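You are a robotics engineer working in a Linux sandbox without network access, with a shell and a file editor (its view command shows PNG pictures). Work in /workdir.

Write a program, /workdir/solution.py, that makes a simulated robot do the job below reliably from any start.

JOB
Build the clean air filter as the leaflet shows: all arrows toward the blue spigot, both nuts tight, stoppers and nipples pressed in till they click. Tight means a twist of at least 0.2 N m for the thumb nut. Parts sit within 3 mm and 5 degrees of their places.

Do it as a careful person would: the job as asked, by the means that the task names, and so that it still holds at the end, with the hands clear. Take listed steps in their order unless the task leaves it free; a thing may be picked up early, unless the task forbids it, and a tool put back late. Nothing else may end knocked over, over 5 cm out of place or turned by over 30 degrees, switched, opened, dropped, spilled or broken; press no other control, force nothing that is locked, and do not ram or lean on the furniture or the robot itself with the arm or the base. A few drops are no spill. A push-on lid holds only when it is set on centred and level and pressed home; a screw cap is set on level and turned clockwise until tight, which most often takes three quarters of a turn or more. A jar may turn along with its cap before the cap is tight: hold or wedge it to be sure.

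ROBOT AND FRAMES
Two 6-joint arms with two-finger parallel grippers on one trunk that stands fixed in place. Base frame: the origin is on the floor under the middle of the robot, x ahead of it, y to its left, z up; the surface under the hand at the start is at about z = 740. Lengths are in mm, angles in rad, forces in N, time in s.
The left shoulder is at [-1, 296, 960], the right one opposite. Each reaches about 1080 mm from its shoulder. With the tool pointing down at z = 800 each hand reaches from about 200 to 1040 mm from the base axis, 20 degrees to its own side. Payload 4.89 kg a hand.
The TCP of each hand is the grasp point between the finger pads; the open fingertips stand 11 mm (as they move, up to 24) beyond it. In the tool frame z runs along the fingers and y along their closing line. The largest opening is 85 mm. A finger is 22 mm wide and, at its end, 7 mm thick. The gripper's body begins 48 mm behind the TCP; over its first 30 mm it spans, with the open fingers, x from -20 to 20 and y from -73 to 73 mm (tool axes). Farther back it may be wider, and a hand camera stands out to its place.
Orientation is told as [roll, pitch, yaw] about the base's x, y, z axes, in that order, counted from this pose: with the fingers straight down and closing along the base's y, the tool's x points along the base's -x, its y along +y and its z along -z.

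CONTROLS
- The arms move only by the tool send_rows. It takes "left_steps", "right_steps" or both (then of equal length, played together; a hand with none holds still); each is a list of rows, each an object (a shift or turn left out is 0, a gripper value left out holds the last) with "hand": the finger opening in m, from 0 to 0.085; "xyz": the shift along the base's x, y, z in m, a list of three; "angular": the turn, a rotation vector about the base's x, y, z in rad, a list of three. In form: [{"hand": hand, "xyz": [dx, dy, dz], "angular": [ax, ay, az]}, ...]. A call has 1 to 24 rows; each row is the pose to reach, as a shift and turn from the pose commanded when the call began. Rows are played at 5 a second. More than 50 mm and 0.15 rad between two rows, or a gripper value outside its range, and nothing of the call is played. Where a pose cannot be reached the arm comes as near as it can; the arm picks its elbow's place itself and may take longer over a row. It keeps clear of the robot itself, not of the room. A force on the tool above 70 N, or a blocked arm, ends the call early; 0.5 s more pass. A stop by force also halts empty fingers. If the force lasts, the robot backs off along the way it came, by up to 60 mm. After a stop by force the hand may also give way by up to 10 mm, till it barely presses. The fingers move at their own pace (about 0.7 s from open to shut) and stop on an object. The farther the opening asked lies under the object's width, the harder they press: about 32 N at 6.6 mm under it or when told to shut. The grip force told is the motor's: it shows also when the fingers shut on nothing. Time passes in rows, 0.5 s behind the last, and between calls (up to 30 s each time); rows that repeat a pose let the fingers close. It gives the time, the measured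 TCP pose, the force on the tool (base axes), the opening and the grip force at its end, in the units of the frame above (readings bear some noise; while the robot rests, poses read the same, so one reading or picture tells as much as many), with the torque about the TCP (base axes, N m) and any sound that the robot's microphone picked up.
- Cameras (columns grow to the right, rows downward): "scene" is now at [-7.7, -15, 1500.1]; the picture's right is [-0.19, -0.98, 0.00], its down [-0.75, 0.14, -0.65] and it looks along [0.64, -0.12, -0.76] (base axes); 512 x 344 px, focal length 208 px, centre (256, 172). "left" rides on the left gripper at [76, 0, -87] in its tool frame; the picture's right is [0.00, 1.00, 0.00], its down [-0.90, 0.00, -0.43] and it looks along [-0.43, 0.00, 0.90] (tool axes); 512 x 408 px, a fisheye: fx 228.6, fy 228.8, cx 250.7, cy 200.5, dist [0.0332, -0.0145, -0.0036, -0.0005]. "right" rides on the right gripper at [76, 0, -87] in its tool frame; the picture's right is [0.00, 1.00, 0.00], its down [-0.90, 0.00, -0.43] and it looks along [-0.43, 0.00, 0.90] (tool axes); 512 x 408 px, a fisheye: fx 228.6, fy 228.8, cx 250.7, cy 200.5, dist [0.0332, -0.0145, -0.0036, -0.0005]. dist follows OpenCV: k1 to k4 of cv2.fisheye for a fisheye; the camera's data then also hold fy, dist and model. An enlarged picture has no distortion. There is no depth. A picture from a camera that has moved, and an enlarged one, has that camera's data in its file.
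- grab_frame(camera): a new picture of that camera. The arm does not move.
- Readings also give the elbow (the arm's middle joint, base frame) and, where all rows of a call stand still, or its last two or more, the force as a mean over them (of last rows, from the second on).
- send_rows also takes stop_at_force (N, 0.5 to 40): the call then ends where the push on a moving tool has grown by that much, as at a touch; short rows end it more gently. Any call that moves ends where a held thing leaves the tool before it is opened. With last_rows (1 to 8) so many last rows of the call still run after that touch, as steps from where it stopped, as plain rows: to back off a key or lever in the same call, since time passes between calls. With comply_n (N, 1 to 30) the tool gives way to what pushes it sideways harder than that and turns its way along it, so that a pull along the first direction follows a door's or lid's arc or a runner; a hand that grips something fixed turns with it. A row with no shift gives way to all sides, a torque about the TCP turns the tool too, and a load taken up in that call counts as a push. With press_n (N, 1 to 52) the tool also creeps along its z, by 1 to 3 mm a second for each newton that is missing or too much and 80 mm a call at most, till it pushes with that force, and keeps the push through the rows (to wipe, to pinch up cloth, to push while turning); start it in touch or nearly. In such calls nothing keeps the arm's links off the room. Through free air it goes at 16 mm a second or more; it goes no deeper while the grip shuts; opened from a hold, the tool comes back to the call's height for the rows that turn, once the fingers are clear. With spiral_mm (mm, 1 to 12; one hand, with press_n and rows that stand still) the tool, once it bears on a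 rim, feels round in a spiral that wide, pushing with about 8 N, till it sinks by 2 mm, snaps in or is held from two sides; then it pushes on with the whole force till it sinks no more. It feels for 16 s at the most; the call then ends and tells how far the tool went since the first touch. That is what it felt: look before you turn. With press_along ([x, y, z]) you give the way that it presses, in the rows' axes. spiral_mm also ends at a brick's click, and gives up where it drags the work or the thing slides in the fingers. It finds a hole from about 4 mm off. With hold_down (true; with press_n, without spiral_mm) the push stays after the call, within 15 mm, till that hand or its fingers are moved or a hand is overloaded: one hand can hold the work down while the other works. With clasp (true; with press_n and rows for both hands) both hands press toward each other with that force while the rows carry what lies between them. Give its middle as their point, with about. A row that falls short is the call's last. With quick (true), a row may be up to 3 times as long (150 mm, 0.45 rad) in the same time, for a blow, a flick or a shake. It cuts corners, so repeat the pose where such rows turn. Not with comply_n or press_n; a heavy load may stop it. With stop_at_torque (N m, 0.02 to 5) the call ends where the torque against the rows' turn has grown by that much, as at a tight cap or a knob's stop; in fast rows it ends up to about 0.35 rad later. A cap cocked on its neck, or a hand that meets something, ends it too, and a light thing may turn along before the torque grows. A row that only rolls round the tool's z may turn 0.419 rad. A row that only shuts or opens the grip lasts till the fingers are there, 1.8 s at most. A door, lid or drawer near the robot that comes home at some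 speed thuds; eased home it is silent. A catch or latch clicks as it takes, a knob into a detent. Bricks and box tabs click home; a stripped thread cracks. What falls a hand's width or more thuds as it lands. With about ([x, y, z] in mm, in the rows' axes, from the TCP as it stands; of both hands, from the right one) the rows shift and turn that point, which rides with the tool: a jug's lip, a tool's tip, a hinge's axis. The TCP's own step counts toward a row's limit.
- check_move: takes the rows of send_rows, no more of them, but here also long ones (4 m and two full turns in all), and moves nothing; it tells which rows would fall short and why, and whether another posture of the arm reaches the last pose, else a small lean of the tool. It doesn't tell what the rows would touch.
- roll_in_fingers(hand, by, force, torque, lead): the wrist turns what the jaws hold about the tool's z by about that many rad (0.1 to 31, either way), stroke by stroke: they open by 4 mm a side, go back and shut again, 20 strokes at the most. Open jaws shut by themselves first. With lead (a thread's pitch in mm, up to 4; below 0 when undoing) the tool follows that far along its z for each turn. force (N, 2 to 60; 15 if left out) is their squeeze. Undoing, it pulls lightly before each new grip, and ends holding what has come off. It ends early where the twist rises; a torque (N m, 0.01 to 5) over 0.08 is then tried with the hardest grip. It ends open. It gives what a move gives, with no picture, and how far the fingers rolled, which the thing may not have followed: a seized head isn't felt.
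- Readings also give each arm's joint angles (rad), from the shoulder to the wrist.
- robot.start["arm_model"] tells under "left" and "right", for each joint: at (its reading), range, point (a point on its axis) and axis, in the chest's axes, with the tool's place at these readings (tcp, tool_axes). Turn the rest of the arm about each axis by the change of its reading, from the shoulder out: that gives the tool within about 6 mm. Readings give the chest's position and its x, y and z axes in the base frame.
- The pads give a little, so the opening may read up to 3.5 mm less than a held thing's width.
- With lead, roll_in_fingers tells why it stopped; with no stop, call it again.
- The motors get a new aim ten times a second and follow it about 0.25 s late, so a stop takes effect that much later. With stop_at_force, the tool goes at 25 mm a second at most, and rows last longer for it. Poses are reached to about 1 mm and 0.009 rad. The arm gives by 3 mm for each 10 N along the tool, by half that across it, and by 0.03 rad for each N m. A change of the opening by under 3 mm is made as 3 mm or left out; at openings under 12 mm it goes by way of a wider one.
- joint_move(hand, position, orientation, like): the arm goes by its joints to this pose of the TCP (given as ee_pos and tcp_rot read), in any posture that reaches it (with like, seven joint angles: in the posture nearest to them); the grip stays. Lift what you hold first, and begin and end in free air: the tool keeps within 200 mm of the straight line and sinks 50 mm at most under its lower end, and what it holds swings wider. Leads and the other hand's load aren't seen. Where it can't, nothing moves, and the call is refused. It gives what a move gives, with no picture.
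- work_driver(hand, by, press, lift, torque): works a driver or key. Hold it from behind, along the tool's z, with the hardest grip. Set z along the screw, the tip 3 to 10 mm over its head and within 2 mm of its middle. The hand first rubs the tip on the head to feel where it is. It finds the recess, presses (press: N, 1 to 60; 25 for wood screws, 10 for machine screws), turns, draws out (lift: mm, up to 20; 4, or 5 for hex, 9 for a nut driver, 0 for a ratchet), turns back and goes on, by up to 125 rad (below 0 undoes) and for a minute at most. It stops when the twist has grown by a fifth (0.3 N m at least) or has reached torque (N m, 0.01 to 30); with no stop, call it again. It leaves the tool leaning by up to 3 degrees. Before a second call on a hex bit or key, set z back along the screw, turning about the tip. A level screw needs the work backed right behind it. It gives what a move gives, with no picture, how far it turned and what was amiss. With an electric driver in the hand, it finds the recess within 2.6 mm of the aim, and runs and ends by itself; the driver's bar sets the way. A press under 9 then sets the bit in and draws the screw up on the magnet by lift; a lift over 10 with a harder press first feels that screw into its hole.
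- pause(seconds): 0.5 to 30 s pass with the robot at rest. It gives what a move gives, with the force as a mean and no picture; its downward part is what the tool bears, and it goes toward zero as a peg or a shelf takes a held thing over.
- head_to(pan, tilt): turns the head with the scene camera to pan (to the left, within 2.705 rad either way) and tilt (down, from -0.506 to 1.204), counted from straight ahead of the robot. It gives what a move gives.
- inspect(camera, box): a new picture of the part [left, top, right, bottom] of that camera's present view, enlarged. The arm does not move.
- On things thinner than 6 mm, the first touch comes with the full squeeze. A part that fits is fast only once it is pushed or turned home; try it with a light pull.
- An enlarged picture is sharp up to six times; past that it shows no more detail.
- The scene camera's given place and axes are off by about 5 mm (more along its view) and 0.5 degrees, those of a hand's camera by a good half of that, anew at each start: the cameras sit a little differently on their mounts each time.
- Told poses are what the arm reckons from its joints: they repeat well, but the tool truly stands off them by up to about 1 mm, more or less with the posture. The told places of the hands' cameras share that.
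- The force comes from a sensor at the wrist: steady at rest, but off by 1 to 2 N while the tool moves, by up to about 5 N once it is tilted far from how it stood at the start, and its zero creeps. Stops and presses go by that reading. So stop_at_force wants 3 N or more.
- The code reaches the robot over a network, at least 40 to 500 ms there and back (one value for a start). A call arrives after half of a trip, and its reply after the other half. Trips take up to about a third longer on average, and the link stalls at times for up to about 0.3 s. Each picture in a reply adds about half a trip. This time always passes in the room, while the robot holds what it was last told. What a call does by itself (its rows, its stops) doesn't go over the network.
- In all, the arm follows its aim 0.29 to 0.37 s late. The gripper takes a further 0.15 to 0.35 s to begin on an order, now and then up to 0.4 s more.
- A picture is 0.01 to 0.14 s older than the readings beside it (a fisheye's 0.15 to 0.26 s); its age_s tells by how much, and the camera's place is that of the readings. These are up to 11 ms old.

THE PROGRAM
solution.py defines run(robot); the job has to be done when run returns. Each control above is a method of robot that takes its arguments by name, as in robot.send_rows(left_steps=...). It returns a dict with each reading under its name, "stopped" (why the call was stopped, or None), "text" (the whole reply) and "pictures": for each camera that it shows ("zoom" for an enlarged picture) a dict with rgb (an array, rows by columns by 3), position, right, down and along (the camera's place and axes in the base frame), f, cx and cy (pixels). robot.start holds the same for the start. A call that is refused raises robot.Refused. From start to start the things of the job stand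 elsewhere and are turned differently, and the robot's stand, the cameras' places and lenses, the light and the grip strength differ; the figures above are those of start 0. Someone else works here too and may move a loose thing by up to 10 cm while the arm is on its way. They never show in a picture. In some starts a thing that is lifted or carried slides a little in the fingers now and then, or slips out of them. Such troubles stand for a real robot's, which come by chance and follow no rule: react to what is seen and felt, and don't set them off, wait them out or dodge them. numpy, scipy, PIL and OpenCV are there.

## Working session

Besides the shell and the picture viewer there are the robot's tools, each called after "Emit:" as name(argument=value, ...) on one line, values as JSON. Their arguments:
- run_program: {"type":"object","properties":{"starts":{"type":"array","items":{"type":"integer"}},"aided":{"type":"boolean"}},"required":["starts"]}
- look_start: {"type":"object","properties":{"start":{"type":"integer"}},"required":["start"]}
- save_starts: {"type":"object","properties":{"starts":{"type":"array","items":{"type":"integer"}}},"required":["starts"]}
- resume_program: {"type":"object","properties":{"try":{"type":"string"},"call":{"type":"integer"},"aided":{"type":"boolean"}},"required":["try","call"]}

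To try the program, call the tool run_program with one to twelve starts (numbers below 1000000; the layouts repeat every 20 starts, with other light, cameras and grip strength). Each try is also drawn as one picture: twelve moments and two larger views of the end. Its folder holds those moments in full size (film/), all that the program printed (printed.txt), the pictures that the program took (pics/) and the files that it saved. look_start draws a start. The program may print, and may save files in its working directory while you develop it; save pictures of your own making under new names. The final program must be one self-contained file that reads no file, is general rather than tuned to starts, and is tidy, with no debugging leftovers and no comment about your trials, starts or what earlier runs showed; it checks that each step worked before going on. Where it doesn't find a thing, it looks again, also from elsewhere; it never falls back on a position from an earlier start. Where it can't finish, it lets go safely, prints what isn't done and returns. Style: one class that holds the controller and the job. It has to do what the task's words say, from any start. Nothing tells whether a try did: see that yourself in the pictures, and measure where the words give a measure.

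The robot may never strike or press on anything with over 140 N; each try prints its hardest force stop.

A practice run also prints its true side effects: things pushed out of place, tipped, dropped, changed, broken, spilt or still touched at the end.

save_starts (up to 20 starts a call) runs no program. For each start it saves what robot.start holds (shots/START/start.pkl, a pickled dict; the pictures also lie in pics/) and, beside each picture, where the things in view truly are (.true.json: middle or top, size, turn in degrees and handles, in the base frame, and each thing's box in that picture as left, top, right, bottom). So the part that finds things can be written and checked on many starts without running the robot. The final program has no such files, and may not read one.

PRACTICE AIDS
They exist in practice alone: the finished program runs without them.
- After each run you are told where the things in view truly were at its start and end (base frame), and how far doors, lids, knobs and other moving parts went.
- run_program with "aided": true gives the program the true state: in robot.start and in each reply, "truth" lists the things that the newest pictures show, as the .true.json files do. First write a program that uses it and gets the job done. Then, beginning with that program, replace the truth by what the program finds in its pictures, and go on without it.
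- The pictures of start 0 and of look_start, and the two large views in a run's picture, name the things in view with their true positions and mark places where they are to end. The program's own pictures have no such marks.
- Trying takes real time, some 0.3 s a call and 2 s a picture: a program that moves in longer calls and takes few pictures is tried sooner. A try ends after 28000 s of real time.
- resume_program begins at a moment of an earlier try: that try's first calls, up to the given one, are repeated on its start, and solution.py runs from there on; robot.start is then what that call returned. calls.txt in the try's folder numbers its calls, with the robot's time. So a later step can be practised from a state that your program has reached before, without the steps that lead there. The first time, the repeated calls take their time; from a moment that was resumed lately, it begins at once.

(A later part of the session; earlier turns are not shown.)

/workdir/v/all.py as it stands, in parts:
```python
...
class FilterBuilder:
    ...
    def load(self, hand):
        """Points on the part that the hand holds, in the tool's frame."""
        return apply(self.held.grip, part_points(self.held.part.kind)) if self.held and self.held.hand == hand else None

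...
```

```bash
cd /workdir && cat src/10_geom.py src/20_models.py src/25_arm.py
```

```text
"""Builds the clean air filter: eight cartridges, the cover, two nuts, three stoppers and two nipples.

Parts are found by fitting their edges to the hand cameras' pictures. Every grasp and every move is
first tried on a model of the arms and the room. Lengths are in mm; poses are 4 x 4 matrices.
"""
from contextlib import suppress
from functools import lru_cache
from itertools import product
from types import SimpleNamespace as Thing

import cv2
import numpy as np
from scipy import fft
from scipy.optimize import linear_sum_assignment
from scipy.spatial.transform import Rotation

X, Y, Z = np.eye(3)
TABLE_Z = 740.0
CRUISE_Z = 862.0
TOOL_DOWN = np.diag([-1.0, 1.0, -1.0, 1.0])


# ---------------------------------------------------------------- poses

def shift(x=0.0, y=0.0, z=0.0):
    pose = np.eye(4)
    pose[:3, 3] = x, y, z
    return pose


def twist(rotvec):
    pose = np.eye(4)
    pose[:3, :3] = cv2.Rodrigues(np.asarray(rotvec, float))[0]
    return pose


def turn(axis, degrees):
    return twist(axis * np.radians(degrees))


def swing(a, b):
    """The shortest turn, as a rotation vector, that takes the direction a to the direction b."""
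    axis = np.cross(a, b)
    return unit(axis) * np.arctan2(np.linalg.norm(axis), a @ b)


def inv(pose):
    return np.linalg.inv(pose)


def apply(pose, points):
    return np.asarray(points, float) @ pose[:3, :3].T + pose[:3, 3]


def unit(v):
    return v / np.maximum(np.linalg.norm(v, axis=-1, keepdims=True), 1e-9)


def rotvec_between(a, b):
    return Rotation.from_matrix(b[:3, :3] @ a[:3, :3].T).as_rotvec()


def degrees_between(a, b):
    return np.degrees(np.linalg.norm(rotvec_between(a, b)))


def distance(a, b):
    return np.linalg.norm(a[:3, 3] - b[:3, 3])


def nudged(pose, step, axes=np.eye(3)):
    """The pose shifted by step[:3] and turned about its origin by step[3:] degrees, along the given axes."""
    moved = pose.copy()
    moved[:3, :3] = cv2.Rodrigues(axes @ np.radians(step[3:]))[0] @ pose[:3, :3]
    moved[:3, 3] += axes @ step[:3]
    return moved


def swung(pose, a, b):
    """The pose turned about its origin, by the shortest turn from the direction a to the direction b."""
    return nudged(pose, np.r_[0, 0, 0, np.degrees(swing(a, b))])


# ---------------------------------------------------------------- boxes: (x0, x1, y0, y1, z0, z1) in a frame

def placed_boxes(pose, boxes):
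    """A list of (inverse pose of the box's middle, half sizes)."""
    spans = np.reshape(boxes, (-1, 3, 2))
    back = inv(pose)
    return [(shift(*-span.mean(1)) @ back, np.abs(span[:, 1] - span[:, 0]) / 2) for span in spans]


def swollen(boxes, margin):
    return [(back, half + margin) for back, half in boxes]


def box_distances(points, boxes):
    """The signed distance from each box (rows) to each point (columns)."""
    back, half = (np.array(column) for column in zip(*boxes))
    out = np.abs(points @ back[:, :3, :3].transpose(0, 2, 1) + back[:, None, :3, 3]) - half[:, None]
    return np.linalg.norm(np.maximum(out, 0), axis=-1) + np.minimum(out.max(-1), 0)


def hidden(points, eye, boxes):
    """Which points lie behind or inside one of the boxes, as seen from the eye."""
    covered = np.zeros(points.shape[:-1], bool)
    for back, half in boxes:
        start = apply(back, eye)
        ray = apply(back, points) - start + 1e-9
        a, b = (-half - start) / ray, (half - start) / ray
        near, far = np.minimum(a, b).max(-1), np.maximum(a, b).min(-1)
        covered |= (near < far) & (near < 1) & (far > 0)
    return covered


def box_points(box, step):
    """A grid of points on the surface of a box."""
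    spans = np.reshape(box, (3, 2))
    lines = [np.linspace(a, b, int(np.ceil(abs(b - a) / step)) + 1) for a, b in spans]
    grid = np.array(list(product(*lines)))
    return grid[((grid == spans[:, 0]) | (grid == spans[:, 1])).any(1)]


# ---------------------------------------------------------------- edge models: rows of (point, tangent)

def polyline(corners, z, step, closed=True):
    corners = np.array([(*c, z)[:3] for c in corners], float)
    rows = []
    for a, b in zip(corners, np.roll(corners, -1, 0) if closed else corners[1:]):
        n = max(1, round(np.linalg.norm(b - a) / step))
        rows += [[*(a + (b - a) * (i + 0.5) / n), *unit(b - a)] for i in range(n)]
    return np.array(rows)


def rectangle(half_x, half_y, z, step, x=0.0):
    return polyline([(x - half_x, -half_y), (x + half_x, -half_y), (x + half_x, half_y), (x - half_x, half_y)], z, step)


def circle(radius, z, step, x=0.0):
    a = np.linspace(0, 2 * np.pi, max(8, round(2 * np.pi * radius / step)), endpoint=False)
    return np.stack([x + radius * np.cos(a), radius * np.sin(a), 0 * a + z, -np.sin(a), np.cos(a), 0 * a], 1)


def cuboid_edges(half, eye, step):
    """The edges of a box about the origin that border a face turned toward the eye."""
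    rows = []
    for axis, s, t in product(range(3), (-1, 1), (-1, 1)):
        i, j = (axis + 1) % 3, (axis + 2) % 3
        if s * eye[i] > half[i] or t * eye[j] > half[j]:
            ends = np.zeros((2, 3))
            ends[:, axis], ends[:, i], ends[:, j] = (1 - half[axis], half[axis] - 1), s * half[i], t * half[j]
            rows.append(polyline(ends, 0, step, closed=False))
    return np.vstack(rows)


def lathe_edges(profile, eye, faces=()):
    """The outline of a solid of revolution about z, and what shows of the circles on its faces.

    The profile and the faces list (z, radius); the profile from the bottom up.
    """
    zs, rs = np.array(profile, float).T
    rows = [circle(r, z, 1.0) for z, r in profile]
    for (z0, r0), (z1, r1), side in ((a, b, s) for a, b in zip(profile, profile[1:]) for s in (-1, 1)):
        reach = np.hypot(*eye[:2])
        if z1 - z0 > 2 and reach > 2 * r0:
            a = np.arctan2(eye[1], eye[0]) + side * np.arccos(r0 / reach)
            ends = [(r * np.cos(a), r * np.sin(a), z) for z, r in ((z0, r0), (z1, r1))]
            rows.append(polyline(ends, 0, 0.5, closed=False))
    rim_count = sum(map(len, rows))
    rows = np.vstack(rows + [circle(r, z, 0.7) for z, r in faces])
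    sight = unit(eye - rows[:, :3])[:, None]

    def pierced(depths, swell):
        probe = rows[:, None, :3] + sight * depths[:, None]
        return (np.hypot(probe[..., 0], probe[..., 1]) < np.interp(probe[..., 2], zs, rs, -9, -9) + swell).any(1)

    ahead, behind = pierced(np.arange(0.7, 40, 0.7), -0.1), pierced(-np.arange(2.0, 40, 0.7), -0.9)
    behind[rim_count:] = False
    return rows[~ahead & ~behind]


SLOTS = [-133.0 + 38 * k for k in range(8)]
STUDS = (-177.0, 177.0)
STOPPER_HOLES = (-114.0, -76.0, 114.0)
NIPPLE_HOLES = {"red": 38.0, "blue": 76.0}
CARTRIDGE_HALF = np.array([8.0, 27.5, 30.0])
ARROW = [(-6.7, -17.8), (0, -17.8), (0, -23.6), (6.7, -15.2), (0, -6.8), (0, -12.6), (-6.7, -12.6)]
COVER_ARROW = [(-57.6, -2.7), (-43.8, -2.7), (-43.8, -8.7), (-29.5, 0), (-43.8, 8.7), (-43.8, 2.7), (-57.6, 2.7)]
STEM = [(-7.6, 2.8), (-6.3, 3.85), (-0.01, 3.85), (0, 7.85)]
STOPPER = STEM + [(12.8, 7.85), (13.8, 6.85)]
NIPPLE = STOPPER + [(13.81, 4), (19, 2.8), (19.01, 4), (24, 2.8), (24.01, 4), (29.2, 2.8)]
NUT = [(0, 8.1), (4.99, 8.1), (5, 12.45), (5.8, 13.2), (14.3, 13.2), (15, 12.6)]


def frame_edges(eye):
    """A cartridge's edges without the arrow, but with the window and the seams of its frame."""
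    rows = [cuboid_edges(CARTRIDGE_HALF, eye, 2.5)]
    x, y = np.sign(eye[:2]) * CARTRIDGE_HALF[:2]
    if abs(unit(eye - x * X)[0]) > 0.3:
        rows.append(polyline([(x, -23.5, -26), (x, 23.5, -26), (x, 23.5, 26), (x, -23.5, 26)], 0, 4))
    if unit(eye - y * Y)[1] * np.sign(y) > 0.3:
        rows += [polyline([(-7, y), (7, y)], z, 2, closed=False) for z in (-26, 26)]
    return np.vstack(rows)


def cartridge_edges(eye):
    body = cuboid_edges(CARTRIDGE_HALF, eye, 2.0)
    return np.vstack([body, polyline(ARROW, 30, 0.7)]) if unit(eye - 30 * Z)[2] > 0.15 else body


def nut_edges(eye):
    return lathe_edges(NUT, eye, [(15, 4.27)] if eye[2] > 7 else [(0, 4.15), (0, 8), (5, 12.45)])


def stopper_edges(eye):
    return lathe_edges(STOPPER[:-1], eye, STOPPER[-1:]) if unit(eye)[2] > 0.6 else lathe_edges(STOPPER, eye)


def nipple_edges(eye):
    return lathe_edges(NIPPLE, eye, [(29.2, 1.75), NIPPLE[-1], STOPPER[-1]] if unit(eye)[2] > 0.6 else [])


def cover_edges(eye=None):
    rings = [(u, r) for u in STUDS for r in (5.7, 8.0)]
    rings += [(u, r) for u in (*STOPPER_HOLES, *NIPPLE_HOLES.values()) for r in (5.3, 7.5)]
    rings += [(u, 12.6) for u in NIPPLE_HOLES.values()]
    gasket = [rectangle(190.5, 33, -6.5, 4), rectangle(185.2, 28.5, -7.8, 4)]
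    return np.vstack([*(circle(r, 0, 1.5, u) for u, r in rings), polyline(COVER_ARROW, 0, 1.5), *gasket])


def housing_edges(eye=None):
    rows = [rectangle(192, 34, 0, 3), rectangle(162, 28.7, 0, 3)]
    return np.vstack(rows + [polyline([(u, -30), (u, 30)], 0, 2, closed=False) for u in (-192, -162, 162, 192)])


def block_edges(eye=None):
    return np.vstack([rectangle(100, 20, 0, 4)] + [circle(5, 0, 3, u) for u in (-80, -40, 0, 40, 80)])


# Frames: z is up in the finished filter and x is along the arrow. The origin is the middle of a cartridge,
# the underside of a nut or of a plug's head, the middle of the top face of the housing, cover, block and
# table, and the middle of the leaflet's lower edge (x into its face, z up the sheet).
EDGES = {
    "cartridge": cartridge_edges,
    "nut": nut_edges,
    "stopper": stopper_edges,
    "nipple": nipple_edges,
    "cover": cover_edges,
    "housing": housing_edges,
    "block": block_edges,
    "table": lambda eye: rectangle(350, 500, 0, 10),
    "leaflet": lambda eye: polyline([(0, 210, 0), (0, -210, 0), (0, -210, 297), (0, 210, 297)], 0, 5),
}
BOXES = {
    "cartridge": [(-8, 8, -27.5, 27.5, -30, 30)],
    "nut": [(-13, 13, -13, 13, 0, 15)],
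    "stopper": [(-8, 8, -8, 8, 0, 14), (-4, 4, -4, 4, -8, 0)],
    "nipple": [(-8, 8, -8, 8, 0, 14), (-4, 4, -4, 4, -8, 29)],
    "cover": [(-192, 192, -34, 34, -8, 0), (-18, 18, -7, 7, 0, 22)],
    "housing": [(-192, 192, 24.5, 34, -68, 0), (-192, 192, -34, -24.5, -68, 0), (-192, 192, -45, 45, -68, -60),
                (-192, -162, -34, 34, -68, 0), (162, 192, -34, 34, -68, 0), (-181, -173, -4, 4, 0, 18),
                (173, 181, -4, 4, 0, 18), (-214, -192, -13, 13, -43, -17), (192, 214, -13, 13, -43, -17)],
    "block": [(-100, 100, -20, 20, -16, 0)],
    "leaflet": [(0, 150, -212, 212, -60, 300)],
    "table": [(-350, 350, -500, 500, -200, -2),  # its top, the walls to the right and behind, the cabinet
              (-2000, 900, -900, -510, -740, 1500), (355, 900, -900, 1500, -740, 1500), (-310, 400, 510, 1500, -740, 165)],
}


def boxes_of(things):
    return [box for thing in things for box in placed_boxes(thing.pose, BOXES[thing.kind])]


LARGE = ("housing", "cover", "block", "leaflet")
# How far above its seat a part is let go or begins to be turned, and how much higher it first meets the filter.
STANDOFF = {"cartridge": 0, "cover": 0, "nut": 7.3, "stopper": 3, "nipple": 3}
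ENTRY = {"cartridge": 60, "cover": 17, "nut": 2, "stopper": 5, "nipple": 5}
PLUGS = ("stopper", "nipple")
PROFILES = {"nut": NUT, "stopper": STOPPER, "nipple": NIPPLE}
MIDDLES = {"cartridge": (0, 0, 0), "cover": (0, 0, 0), "nut": (0, 0, 10), "stopper": (0, 0, 7), "nipple": (0, 0, 7)}
OVERTURNED = {"nut": shift(z=15) @ turn(X, 180), "stopper": shift(z=14) @ turn(X, 180), "nipple": shift(z=14) @ turn(X, 180)}
# How a part usually rests on the table, the rests by way of which it is turned over, and those upside down.
LYING = shift(z=8) @ turn(Y, 90)
RESTS = {"cartridge": shift(z=30), "nut": shift(), "stopper": LYING, "nipple": LYING}
HALFWAY_RESTS = {"cartridge": [shift(z=27.5) @ turn(X, 90), shift(z=27.5) @ turn(X, -90), LYING, LYING @ turn(Z, 180)],
                 "nut": [shift(z=13) @ turn(Y, 90)], "stopper": [], "nipple": []}
HEADSTANDS = {"cartridge": [shift(z=30) @ turn(X, 180)], "nut": [OVERTURNED["nut"]], "stopper": [OVERTURNED["stopper"]], "nipple": []}
RED_AND_BLUE = {"housing": [(-206, 0, -20), (206, 0, -20)], "cover": [(38, 10, 0), (76, 10, 0)]}
LETTER_HEIGHTS = {"MESH": 6.5, "CARBON": 4.5}

# The leaflet's steps: name, kind, seat in the housing's frame, and how the part looks. A look is the log of red
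# and of blue over green, relative to the table's; how much lighter a cartridge's arrow is than its frame, or a
# small part than what is around it; and, for the two dark grey cartridges, how much the label reads as CARBON.
STEPS = [
    ("mesh guard", "cartridge", (SLOTS[0], 0, -30), (0.1, -0.08, 0.25, -0.3)),
    ("coarse cartridge", "cartridge", (SLOTS[1], 0, -30), (-0.3, 0.4, 0.25)),
    ("medium cartridge", "cartridge", (SLOTS[2], 0, -30), (-0.55, -0.6, 0.25)),
    ("fine cartridge", "cartridge", (SLOTS[3], 0, -30), (0.52, 0.0, -0.25)),
    ("carbon cartridge", "cartridge", (SLOTS[4], 0, -30), (0.1, -0.08, 0.25, 0.3)),
    ("absolute cartridge", "cartridge", (SLOTS[5], 0, -30), (0.12, -0.12, -0.25)),
    ("safety cartridge", "cartridge", (SLOTS[6], 0, -30), (0.45, 0.47, 0.25)),
    ("flow straightener", "cartridge", (SLOTS[7], 0, -30), (0.26, -1.05, -0.25)),
    ("cover", "cover", (0, 0, 9), ()),
    *(("thumb nut", "nut", (u, 0, 9), (0.32, -0.84, 0.06)) for u in STUDS),
    *(("stopper", "stopper", (u, 0, 9), (0.1, -0.07, -0.25)) for u in STOPPER_HOLES),
    ("red nipple", "nipple", (NIPPLE_HOLES["red"], 0, 9), (1.15, -0.15, -0.2)),
    ("blue nipple", "nipple", (NIPPLE_HOLES["blue"], 0, 9), (-0.43, 0.47, -0.1)),
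]
STEPS = [Thing(name=name, kind=kind, seat=shift(*seat), look=np.append(look, [np.nan] * (4 - len(look))))
         for name, kind, seat, look in STEPS]
# ---------------------------------------------------------------- the arms and the hands

SIDE = {"left": 1, "right": -1}
OTHER = {"left": "right", "right": "left"}
SHOULDER = np.array([60.0, 420.0, 960.0])
UPPER_ARM, FOREARM, WRIST_LINK, WRIST_TO_TCP = 425.0, 392.0, 100.0, 242.1
BALL_RADII = np.array([50, 50, 50, 50, 50, 50, 50, 57, 54, 50])
CAMERA = shift(76, 0, -87) @ turn(Y, -25.5) @ turn(Z, 90)
CAMERA_BOX = (60, 97, -14, 14, -114, -82)
HUB = {"left": np.array([500, 140, 1050]), "right": np.array([500, -240, 1050])}
PARK = {"left": shift(330, 400, 1250) @ TOOL_DOWN, "right": shift(300, -285, 1300) @ TOOL_DOWN}


def posture(hand, poses):
    """For a stack of tool poses: how far they are within the arm's limits, the wrist's roll, and balls around the arm."""
    mirror = np.array([1, SIDE[hand], 1])
    x, z = poses[:, :3, 0] * mirror, poses[:, :3, 2] * mirror
    wrist = poses[:, :3, 3] * mirror - SHOULDER - WRIST_TO_TCP * z
    radius = np.maximum(np.hypot(wrist[:, 0], wrist[:, 1]), 135)
    pan = np.arctan2(wrist[:, 1], wrist[:, 0]) + np.arcsin(134 / radius)
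    ahead = np.stack([np.cos(pan), np.sin(pan), 0 * pan], 1)
    outward = np.cross(Z, ahead)
    link = unit(np.cross(z, outward))
    fore_end = wrist - WRIST_LINK * link + 127 * outward
    far, high = (fore_end * ahead).sum(1), fore_end[:, 2]
    bend = np.arccos(np.clip((far ** 2 + high ** 2 - UPPER_ARM ** 2 - FOREARM ** 2) / (2 * UPPER_ARM * FOREARM), -1, 1))
    lift = np.arctan2(far, high) - np.arctan2(FOREARM * np.sin(bend), UPPER_ARM + FOREARM * np.cos(bend))
    pitch = lift + bend - np.arctan2(-link[:, 2], (link * ahead).sum(1))
    roll = np.arctan2(-(x * np.cross(link, z)).sum(1), -(x * link).sum(1)) * SIDE[hand]
    elbow = UPPER_ARM * (np.sin(lift)[:, None] * ahead + np.cos(lift)[:, None] * Z) - 7 * outward
    balls = [elbow + (fore_end - elbow) * f for f in (0.3, 0.6, 0.8)] + [fore_end + 20 * outward]
    balls += [fore_end + 10 * outward + 30 * way for way in (unit(fore_end - elbow), -Z)]
    balls += [elbow + 20 * outward, wrist - WRIST_LINK * link - 15 * link, wrist - 15 * z, wrist + 55 * z]
    balls = (np.stack(balls, 1) + SHOULDER) * mirror
    parked = apply(PARK[OTHER[hand]], [(0, 0, -40), (0, 0, -200)])
    apart = np.linalg.norm(balls[:, :, None] - parked, axis=-1).min((1, 2))
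    leeway = [bend - 0.22, 2.75 - bend, pitch + 1, 2.97 - np.abs(roll), 0.9 - np.abs((z * outward).sum(1)),
              radius / 220 - 1, apart / 185 - 1]
    return np.min(leeway, 0), roll, balls


def fingertip(opening):
    """How far the fingertips stand beyond the TCP."""
    return np.interp(opening, [27, 55, 85], [24, 20, 11])


def finger_boxes(opening):
    h, tip = opening / 2, fingertip(opening)
    one = [(-11, 11, h, h + 7, tip - 38, tip), (-7.5, 7.5, h + 5, h + 13, tip - 46, tip - 7),
           (-13.5, 13.5, h + 5, h + 30, tip - 58, tip - 42), (-19.5, 19.5, 8, 48 + h / 2, -58, tip - 60),
           (-19.5, 19.5, 8, 68, -90, -58)]
    return one + [(x0, x1, -y1, -y0, z0, z1) for x0, x1, y0, y1, z0, z1 in one]


PALM_BOXES = [(-30, 30, -42, 42, -105, -50), (-38, 38, -38, 38, -160, -90), (-53, -30, -20, 20, -120, -83)]


@lru_cache(None)
def hand_points(opening):
    """Points on the hand, and the room that each of them needs."""
    boxes = finger_boxes(opening)
    fine = np.vstack([box_points(box, 6.5) for box in boxes[:2] + boxes[5:7]])
    coarse = np.vstack([box_points(box, 22) for box in [*boxes[2:5], *boxes[7:], *PALM_BOXES, CAMERA_BOX]])
    return np.vstack([fine, coarse]), np.repeat([0.0, 3.0], [len(fine), len(coarse)])


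def clearances(hand, poses, opening, boxes, load=None):
    """For a stack of tool poses, the gap from the arm, the hand and its load to the boxes; -99 if out of reach."""
    leeway, _, balls = posture(hand, poses)
    points, room = hand_points(round(opening))
    if load is not None:
        points, room = np.vstack([points, load]), np.append(room, np.zeros(len(load)))
    gaps = np.full(len(poses), -99.0)
    for i in np.flatnonzero(leeway > 0):
        camera = apply(poses[i], [(90, 0, -100)])
        if np.linalg.norm(balls[i, :4] - camera, axis=1).min() > 85:
            near = [box for box, gap in zip(boxes, box_distances(poses[i, None, :3, 3], boxes)[:, 0]) if gap < 230]
            gaps[i] = (box_distances(balls[i], boxes) - BALL_RADII).min()
            if near:
                gaps[i] = min(gaps[i], (box_distances(apply(poses[i], points), near) - room).min())
    return gaps


def sweep(hand, start, goal, step=45.0):
    """Poses on a straight line, close enough to be rows; the wrist rolls evenly, within its range."""
    roll = posture(hand, np.array([start, goal]))[1]
    lean = swing(start[:3, 2], goal[:3, 2])
    count = int(distance(start, goal) / step) + 1
    while True:
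        shares = np.arange(1, count + 1) / count
        poses = np.array([twist(f * lean) @ start for f in shares])
        poses[:, :3, 3] = start[:3, 3] + shares[:, None] * (goal[:3, 3] - start[:3, 3])
        lag = posture(hand, poses)[1] - roll[0] - shares * (roll[1] - roll[0])
        poses = poses @ np.array([twist(Z * a) for a in lag])
        widest = max(degrees_between(a, b) for a, b in zip([start, *poses], poses))
        if widest < 8 or count > 90:
            return poses
        count = max(count + 1, min(int(count * widest / 7.8), 91))


@lru_cache(None)
def part_points(kind):
    return np.vstack([box_points(box, 30 if kind == "cover" else 14) for box in BOXES[kind]])


def raised(pose, level, opening, load=None):
    """The tool pose, lifted if need be so that no point of the hand or its load is below the level."""
    points = hand_points(round(opening))[0]
    lowest = apply(pose, points if load is None else np.vstack([points, load]))[:, 2].min()
    return shift(z=max(0.0, level - lowest)) @ pose


def upright(pose):
    """The tool pose, swung about the TCP so that the fingers point straight down."""
    return swung(pose, pose[:3, 2], -Z)


def moved_to(pose, point):
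    return shift(*(point - pose[:3, 3])) @ pose


def crossing(hand, start, goal, opening, room, load=None):
    """Poses that lead above everything on the table, from over the start to over the goal; None if there are none."""
    for level in (CRUISE_Z, CRUISE_Z + 70, CRUISE_Z + 160):
        first, last = (raised(pose, level, opening, load) for pose in (start, goal))
        needed = min(8.0, clearances(hand, np.array([first, last]), opening, room, load).min() - 2)
        straight = [raised(upright(pose), level, opening, load) for pose in (first, last)]
        drawn_in = [moved_to(pose, HUB[hand]) for pose in (first, *straight, last)]
        for detour in ([], straight, drawn_in[3:], drawn_in[:1], drawn_in) if needed > -6 else ():
            stops = [first, *detour, last]
            legs = [sweep(hand, a, b, 45 if load is None else 30) for a, b in zip(stops, stops[1:])]
            if all(clearances(hand, leg, opening, room, load).min() > needed for leg in legs):
                return np.vstack([first[None], *legs])
    return None


def lowered(hand, poses, opening, boxes, load, ends):
    """A crossing that carries its load no higher than it must: some 35 mm above the boxes."""
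    boxes, sink, free = swollen(boxes, 12), np.zeros(len(poses)), np.arange(len(poses))
    for depth in range(0, 130, 10):
        free = free[clearances(hand, shift(z=-depth - 15) @ poses[free], opening, boxes, load) > 5]
        sink[free] = depth
    sink[[0, -1]] = np.minimum(sink[[0, -1]], poses[[0, -1], 2, 3] - [end[2, 3] for end in ends])
    rows_apart = np.abs(np.subtract.outer(*[np.arange(len(poses))] * 2))
    sink = (sink + 25 * np.maximum(rows_apart - 1, 0)).min(1)
    return np.array([shift(z=-depth) @ pose for depth, pose in zip(sink, poses)])
```

```bash
cd /workdir && cat dbg.py; ls runs | grep ^019; grep -n "TROUBLE\|INJECT" runs/019_start815/log.txt | cut -c1-220 | head -40
```

```text
import pickle as _pk, time as _time, traceback as _tb
np.set_printoptions(precision=2,suppress=True,linewidth=170)
def heading(v): return np.degrees(np.arctan2(v[1],v[0]))
def desc(T): return 'None' if T is None else f'({T[0,3]:.1f},{T[1,3]:.1f},{T[2,3]:.1f}) yaw {heading(T[:3,0]):.1f} up {np.round(T[:3,2],3)}'
_STD=('time_s','left_','right_','chest','head pan','truth')
class _Rob:
    def __init__(s,r,log): s._r=r; s._log=log; s.start=r.start; s.Refused=r.Refused; s.n=0; s.truth=None
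    def __getattr__(s,k):
        f=getattr(s._r,k)
        def g(**a):
            r=f(**a); s.n+=1
            if r.get('pictures') and 'truth' in r: s.truth=r['truth']
            return r
        return g
class Dbg(FilterBuilder):
    n=0
    def __init__(s,robot):
        s.log=open('log.txt','w',buffering=1); super().__init__(_Rob(robot,None))
    def p(s,*a): print(*a,file=s.log)
    def call(s,control,**a):
        r=super().call(control,**a)
        ex=[l[:300] for l in s.state['text'].split('\n') if l and not l.startswith(_STD) and 'joints allow' not in l and 'hardest' not in l and 'as was asked' not in l]
        if ex: s.p(f'   #{s.robot.n} t{s.state["time_s"]} {control}',ex)
        return r
    def snap(s,hand,point=None,radius=None):
        p=super().snap(hand,point,radius); s.n+=1
        d=dict(vars(p),rgb=p.rgb.astype('u1'),fields={},hand=hand,point=point,radius=radius,tool=s.tool(hand),t=s.state['time_s'],
               fixtures={k:v.pose for k,v in s.fixtures.items()},held=s.held and (s.held.part.kind,s.held.grip),opening=s.opening(hand),
               loose=[dict(vars(t)) for t in s.loose],fitted=[dict(vars(t)) for t in s.fitted],truth=s.robot.truth,call=s.robot.n,mount=dict(s.mount))
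        _pk.dump(d,open(f'p{s.n:03d}.pkl','wb')); p.n=s.n
        return p
    def get_bearings(s):
        super().get_bearings()
        for k,v in s.fixtures.items(): s.p(k,desc(v.pose))
    def note(s,what,kind,val,T,T0):
        if T is None: T=T0=np.eye(4)
        d=(T-T0)[:3,3]; r=np.degrees(rotvec_between(T0,T))
        s.p(f'  [{s.n}] #{s.robot.n} t{s.state["time_s"]:.0f} {what} {kind} {val:.2f} d {d} r {r}', f"F {s.state[s.active+'_wrist_force']} z {T[2,3]:.1f}" if what in('insert','press','roll') else desc(T) if what in('examine','fallen','relocate') else '')
    def plan(s,part,step):
        t=_time.process_time(); p=super().plan(part,step); g=part.pose@p.grasp.pose; h=p.target@p.grasp.pose
        s.p(f'PLAN {step.name} at {part.pose[:3,3]} up {part.pose[:3,2]} {p.hand} w{p.grasp.width} o{p.grasp.opening} tilt {np.degrees(np.arccos(min(1,-g[2,2]))):.0f}>{np.degrees(np.arccos(min(1,-h[2,2]))):.0f} cam {"high" if h[2,0]>0.01 else "low"} cost {p.cost:.1f}', 'direct' if p.seated else f'relay {p.target[:3,3]}', f'{_time.process_time()-t:.1f}s #{s.robot.n}')
        return p
    def survey(s,step):
        s.p(f'SURVEY BEGIN [{s.n}] lost_at',s.lost_at,[m.name for m in s.missing()])
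        super().survey(step); nm={id(p):st.name for st,p in s.named_parts()}
        s.p('SURVEY t',s.state['time_s'],f'[{s.n}]','; '.join(f"{nm.get(id(p),'?'+p.kind)[:7]} {p.pose[0,3]:.0f},{p.pose[1,3]:.0f} {p.score:.2f}" for p in s.loose),'MISSING',[m.name for m in s.missing()])
    def look_for_fallen(s,point):
        s.p(f'LOOKFALLEN [{s.n+1}] {point}',[m.name for m in s.missing()]); super().look_for_fallen(point)
    def note_trouble(s,step,trouble):
        s.snap(s.active)
        s.p(f'TROUBLE [{s.n}] #{s.robot.n} t{s.state["time_s"]} {step.name}: {trouble}; tool {desc(s.tool(s.active))} w {s.opening(s.active)}')
    drop={}
    def play(s,hand,poses,opening=None,**o):
        k=s.held and s.held.hand==hand and s.held.part.kind
        if k and not o and len(poses)>8 and not getattr(s.held,'rolled',0):
            s.held.rolled=1; p,n=s.drop.get(k,(0,0))
            if n and s.rng.random()<p:
                s.drop[k]=(p,n-1); i=int(s.rng.integers(0,min(len(poses)-5,19))); base=s.tool(hand); w=s.opening(hand)
                rows=[{"xyz":((q-base)[:3,3]/1000).tolist(),"angular":rotvec_between(base,q).tolist(),"hand":0 if j<i else min(w+14,85)/1000} for j,q in enumerate(poses[:i+4])]
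                s.call('send_rows',**{hand+'_steps':rows}); s.grip(hand,0); s.p(f'INJECT {k} row {i}/{len(poses)} tool {desc(s.tool(hand))}')
                return 'the held thing left the tool (injected)'
        return super().play(hand,poses,opening,**o)
019_start800
019_start801
019_start803
019_start804
019_start805
019_start806
019_start808
019_start810
019_start812
019_start815
019_start816
019_start818
26:INJECT cartridge row 8/21 tool (722.1,-162.2,907.2) yaw -159.2 up [ 0.01 -0.   -1.  ]
27:TROUBLE [31] #93 t200.3 coarse cartridge: the held thing left the tool (injected); tool (722.1,-162.2,907.2) yaw -159.2 up [ 0.01 -0.   -1.  ] w 0.0
91:INJECT cartridge row 5/13 tool (760.0,-201.4,927.3) yaw 177.4 up [ 0. -0. -1.]
92:TROUBLE [123] #374 t984.9 safety cartridge: the held thing left the tool (injected); tool (760.0,-201.4,927.3) yaw 177.4 up [ 0. -0. -1.] w 0.0
135:INJECT nut row 0/18 tool (590.8,240.1,800.7) yaw -147.6 up [-0.  0. -1.]
136:TROUBLE [164] #514 t1323.7 thumb nut: the held thing left the tool (injected); tool (590.8,240.1,800.7) yaw -147.6 up [-0.  0. -1.] w 0.0
143:TROUBLE [171] #529 t1367.2 thumb nut: it is no longer where it was; tool (675.3,149.3,840.0) yaw 160.2 up [-0.    0.01 -1.  ] w 50.5
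188:TROUBLE [193] #620 t1902.1 stopper: no way to take it was found; tool (748.5,33.1,874.2) yaw 150.1 up [ 0.  0. -1.] w 0.0
231:TROUBLE [334] #977 t3065.6 stopper: the left arm does not get there; tool (479.7,-201.0,1010.1) yaw 149.8 up [ 0.43 -0.26 -0.86] w 84.7
254:TROUBLE [427] #1209 t3963.3 stopper: the left arm does not get there; tool (480.7,-200.9,1010.4) yaw 149.7 up [ 0.43 -0.26 -0.87] w 84.7
275:TROUBLE [516] #1433 t4856.4 stopper: the left arm does not get there; tool (479.4,-201.2,1010.7) yaw 149.6 up [ 0.43 -0.25 -0.87] w 84.7
298:TROUBLE [609] #1665 t5773.0 stopper: the left arm does not get there; tool (480.4,-201.7,1011.1) yaw 150.0 up [ 0.43 -0.24 -0.87] w 84.7
319:TROUBLE [698] #1888 t6677.2 stopper: the left arm does not get there; tool (479.8,-200.9,1010.2) yaw 149.9 up [ 0.43 -0.25 -0.87] w 84.7
339:TROUBLE [786] #2110 t7584.7 stopper: the left arm does not get there; tool (480.2,-201.1,1010.3) yaw 149.6 up [ 0.43 -0.26 -0.86] w 84.7
360:TROUBLE [875] #2333 t8467.5 stopper: the left arm does not get there; tool (479.9,-202.0,1009.6) yaw 149.5 up [ 0.43 -0.25 -0.87] w 84.7
381:TROUBLE [964] #2557 t9298.0 stopper: the left arm does not get there; tool (479.5,-201.3,1010.3) yaw 150.2 up [ 0.43 -0.25 -0.87] w 84.7
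404:TROUBLE [1057] #2789 t10213.2 stopper: the left arm does not get there; tool (480.0,-199.9,1011.1) yaw 149.6 up [ 0.43 -0.25 -0.87] w 84.7
427:TROUBLE [1150] #3024 t11054.3 stopper: the left arm does not get there; tool (479.7,-201.4,1010.4) yaw 149.9 up [ 0.43 -0.25 -0.87] w 84.7
447:TROUBLE [1238] #3247 t11844.3 stopper: the left arm does not get there; tool (480.0,-202.0,1010.3) yaw 150.1 up [ 0.43 -0.25 -0.87] w 84.7
468:TROUBLE [1327] #3471 t12710.8 stopper: the left arm does not get there; tool (480.8,-200.7,1010.7) yaw 149.9 up [ 0.43 -0.26 -0.86] w 84.7
491:TROUBLE [1420] #3703 t13587.8 stopper: the left arm does not get there; tool (480.9,-201.2,1010.5) yaw 149.9 up [ 0.43 -0.26 -0.86] w 84.7
512:TROUBLE [1509] #3927 t14374.1 stopper: the left arm does not get there; tool (479.8,-200.7,1010.9) yaw 149.6 up [ 0.44 -0.25 -0.86] w 84.7
```

```bash
cd /workdir && sed -n 222,234p runs/019_start815/log.txt | cut -c1-260; cat dev.py | head -60; python - <<'E'
import pickle,numpy as np
np.set_printoptions(precision=2,suppress=True)
for n in range(328,336):
    d=pickle.load(open(f'runs/019_start815/p{n:03d}.pkl','rb'))
    print(n,d['hand'],d['call'],d['t'],d['tool'][:3,3],d['tool'][:3,2],d['tool'][:3,0],d['point'])
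E
sed -n 960,980p runs/019_start815/calls.txt | cut -c1-200
```

```text
LOOKFALLEN [309] [888.98 -80.08 740.  ] ['stopper']
LOOKFALLEN [313] [ 569.77 -440.78  740.  ] ['stopper']
LOOKFALLEN [316] [568.18 279.21 740.  ] ['stopper']
LOOKFALLEN [320] [ 889.44 -290.08  740.  ] ['stopper']
LOOKFALLEN [324] [888.51 129.92 740.  ] ['stopper']
  [326] #955 t2994 fallen stopper 0.69 d [786.34  30.86 748.65] r [ 69.    69.46 -69.  ] (786.3,30.9,748.6) yaw 90.0 up [ 0.01 -1.    0.  ]
  [330] #963 t3024 examine stopper 0.00 d [0. 0. 0.] r [0. 0. 0.] (786.3,30.9,748.6) yaw 90.0 up [ 0.01 -1.    0.  ]
LOOKFALLEN [331] [ 519.91 -500.89  740.  ] ['stopper']
LOOKFALLEN [334] [518.05 339.1  740.  ] ['stopper']
TROUBLE [334] #977 t3065.6 stopper: the left arm does not get there; tool (479.7,-201.0,1010.1) yaw 149.8 up [ 0.43 -0.26 -0.86] w 84.7
  [335] #983 t3079 seat cover 0.92 d [ 0.35 -0.2   0.  ] r [ 0.    0.   -0.22] 
  [336] #984 t3079 seated stopper fill 0.16 unl 0.27 0.44 d [ 1.48 -0.05 -0.01] r [ 0.  0. -0.] 
SURVEY BEGIN [336] lost_at None ['stopper']
import glob,pickle,json,time
import numpy as np, cv2
from PIL import Image
_src=''.join(open(f).read() for f in sorted(glob.glob('/workdir/src/[1-8]*.py'))); open('/workdir/v/all.py','w').write(_src); exec(compile(_src,'/workdir/v/all.py','exec'))
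np.set_printoptions(precision=2,suppress=True,linewidth=160)
def mk(p): return picture_of(p)
def LP(f): return mk(pickle.load(open(f,'rb')))
def LJ(f):
    p={k:(np.array(v) if isinstance(v,list) else v) for k,v in json.load(open(f+'.json')).items()}; p['rgb']=np.array(Image.open(f+'.png').convert('RGB')); return mk(p)
def toolpose(r,h):
    T=shift(*r[h+'_ee_pos']); T[:3,:3]=Rotation.from_euler('xyz',r[h+'_tcp_rot']).as_matrix(); return T@TOOL_DOWN
def startpics(s):
    st=pickle.load(open(f'/workdir/shots/{s}/start.pkl','rb'))
    return [picture_of(st['pictures'][h],tool=toolpose(st,h)) for h in ('left','right')],st
def truth(s):
    T={}
    for cn in ['scene','left','right']:
        for t in json.load(open(f'/workdir/shots/{s%20}/pics/000_{cn}.true.json'))['things']: T[(t['name'],tuple(t['centre']))]=t
    return list(T.values())
def overlay(pic,items,k=2,gamma=.7):
    im=(255*(cv2.resize(pic.rgb.astype('f4'),None,fx=k,fy=k,interpolation=cv2.INTER_CUBIC).clip(0,255)/255)**gamma).astype('u1')
    for it in items:
        e,T=it[:2]; e=EDGES[e] if isinstance(e,str) else e
        if T is None: continue
        rows=visible_edges(pic,e,T)
        if not len(rows): continue
        uv=(draw_edges(pic,rows,T)[0]+.5)*k-.5
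        for q in uv: cv2.circle(im,(int(round(q[0])),int(round(q[1]))),0 if k<2 else 1,(0,255,0),-1)
        if len(it)>2: cv2.putText(im,it[2],(int(uv[:,0].min()),int(uv[:,1].min())-3),0,.45,(255,255,0))
    return im
def sheet(ims,n,out='/workdir/v/a.png'):
    h=max(i.shape[0] for i in ims); w=max(i.shape[1] for i in ims)
    M=np.zeros((h*((len(ims)+n-1)//n),w*n,3),'u1')
    for k,i in enumerate(ims): M[(k//n)*h:(k//n)*h+i.shape[0],(k%n)*w:(k%n)*w+i.shape[1]]=i
    Image.fromarray(M).save(out)
def desc(T): return 'None' if T is None else f'({T[0,3]:.2f},{T[1,3]:.2f},{T[2,3]:.2f}) yaw {heading(T[:3,0]):.2f} up {np.round(T[:3,2],3)}'
def RP(run,n):
    d=pickle.load(open(f'/workdir/runs/{run}/p{n:03d}.pkl','rb')); d['rgb']=d['rgb'].astype('f4'); return Thing(**d)
def RPS(run): return [RP(run,int(f[-7:-4])) for f in sorted(glob.glob(f'/workdir/runs/{run}/p???.pkl'))]
def heading(v): return np.degrees(np.arctan2(v[1],v[0]))
_G={}
def grounds(run):
    if run not in _G:
        g={}
        for n in range(3,16):
            p=RP0(run,n)
            if p.radius is None and p.fixtures: g.setdefault(p.hand,[]).append(table_colour(p,p.fixtures['table'],boxes_of(Thing(kind=k,pose=v) for k,v in p.fixtures.items() if k!='table')))
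        _G[run]={h:np.nanmedian(v,0) for h,v in g.items()}
    return _G[run]
RP0=RP
def RP(run,n):
    p=RP0(run,n)
    if not hasattr(p,'ground'): p.ground=grounds(run)[p.hand]
    return p
def scene(p): return [Thing(kind=k,pose=v) for k,v in p.fixtures.items()]+[Thing(**t) for t in p.loose+p.fitted]
def records(run):
    for l in open(f'/workdir/runs/{run}/log.txt'):
        if l.startswith('DROP'):
            w=l.split('[')[0].split(); a,b=int(w[-2]),int(w[-1]); name=' '.join(w[1:-2])
            yield name,[RP(run,n) for n in range(b,a-1,-1)]
328 left 959 3015.2 [786.9  23.9 882.3] [-0.   -0.5  -0.87] [ 0.    0.87 -0.5 ] [786.38  23.87 748.65]
329 left 961 3019.1 [785.9  24.2 881.2] [ 0.44 -0.25 -0.86] [-0.75  0.44 -0.5 ] [786.38  23.87 748.65]
330 left 963 3024.5 [786.3  23.5 882.2] [ 0.    0.5  -0.87] [ 0.   -0.87 -0.5 ] [786.38  23.87 748.65]
331 left 966 3040.9 [ 520.1 -436.7  979.2] [-0.   -0.5  -0.87] [-0.    0.87 -0.5 ] [ 519.91 -500.89  770.  ]
332 left 968 3043.1 [ 520.  -436.7  979.3] [ 0.   -0.5  -0.87] [ 0.    0.87 -0.5 ] [ 519.91 -500.89  770.  ]
333 left 970 3046.7 [ 464.4 -468.7  978.6] [ 0.43 -0.25 -0.87] [-0.75  0.44 -0.5 ] [ 519.91 -500.89  770.  ]
334 left 977 3065.6 [ 479.7 -201.  1010.1] [ 0.43 -0.25 -0.86] [-0.75  0.43 -0.5 ] None
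335 right 983 3079.0 [ 806.3 -193.4  930.3] [-0. -0. -1.] [-1.  0.  0.] [ 748.34 -192.96  817.07]
960 3019.1 s send_rows
961 3019.2 s inspect
962 3024.5 s send_rows
963 3024.7 s inspect
964 3038.7 s send_rows
965 3040.9 s send_rows
966 3041.0 s inspect
967 3043.1 s send_rows
968 3043.2 s inspect
969 3046.7 s send_rows
970 3046.8 s inspect
971 3058.5 s send_rows
972 3060.1 s send_rows
973 3061.3 s send_rows
974 3062.8 s send_rows
975 3064.0 s send_rows
976 3065.6 s send_rows
977 3065.7 s grab_frame
978 3067.2 s send_rows
979 3068.4 s send_rows
980 3069.8 s send_rows
```

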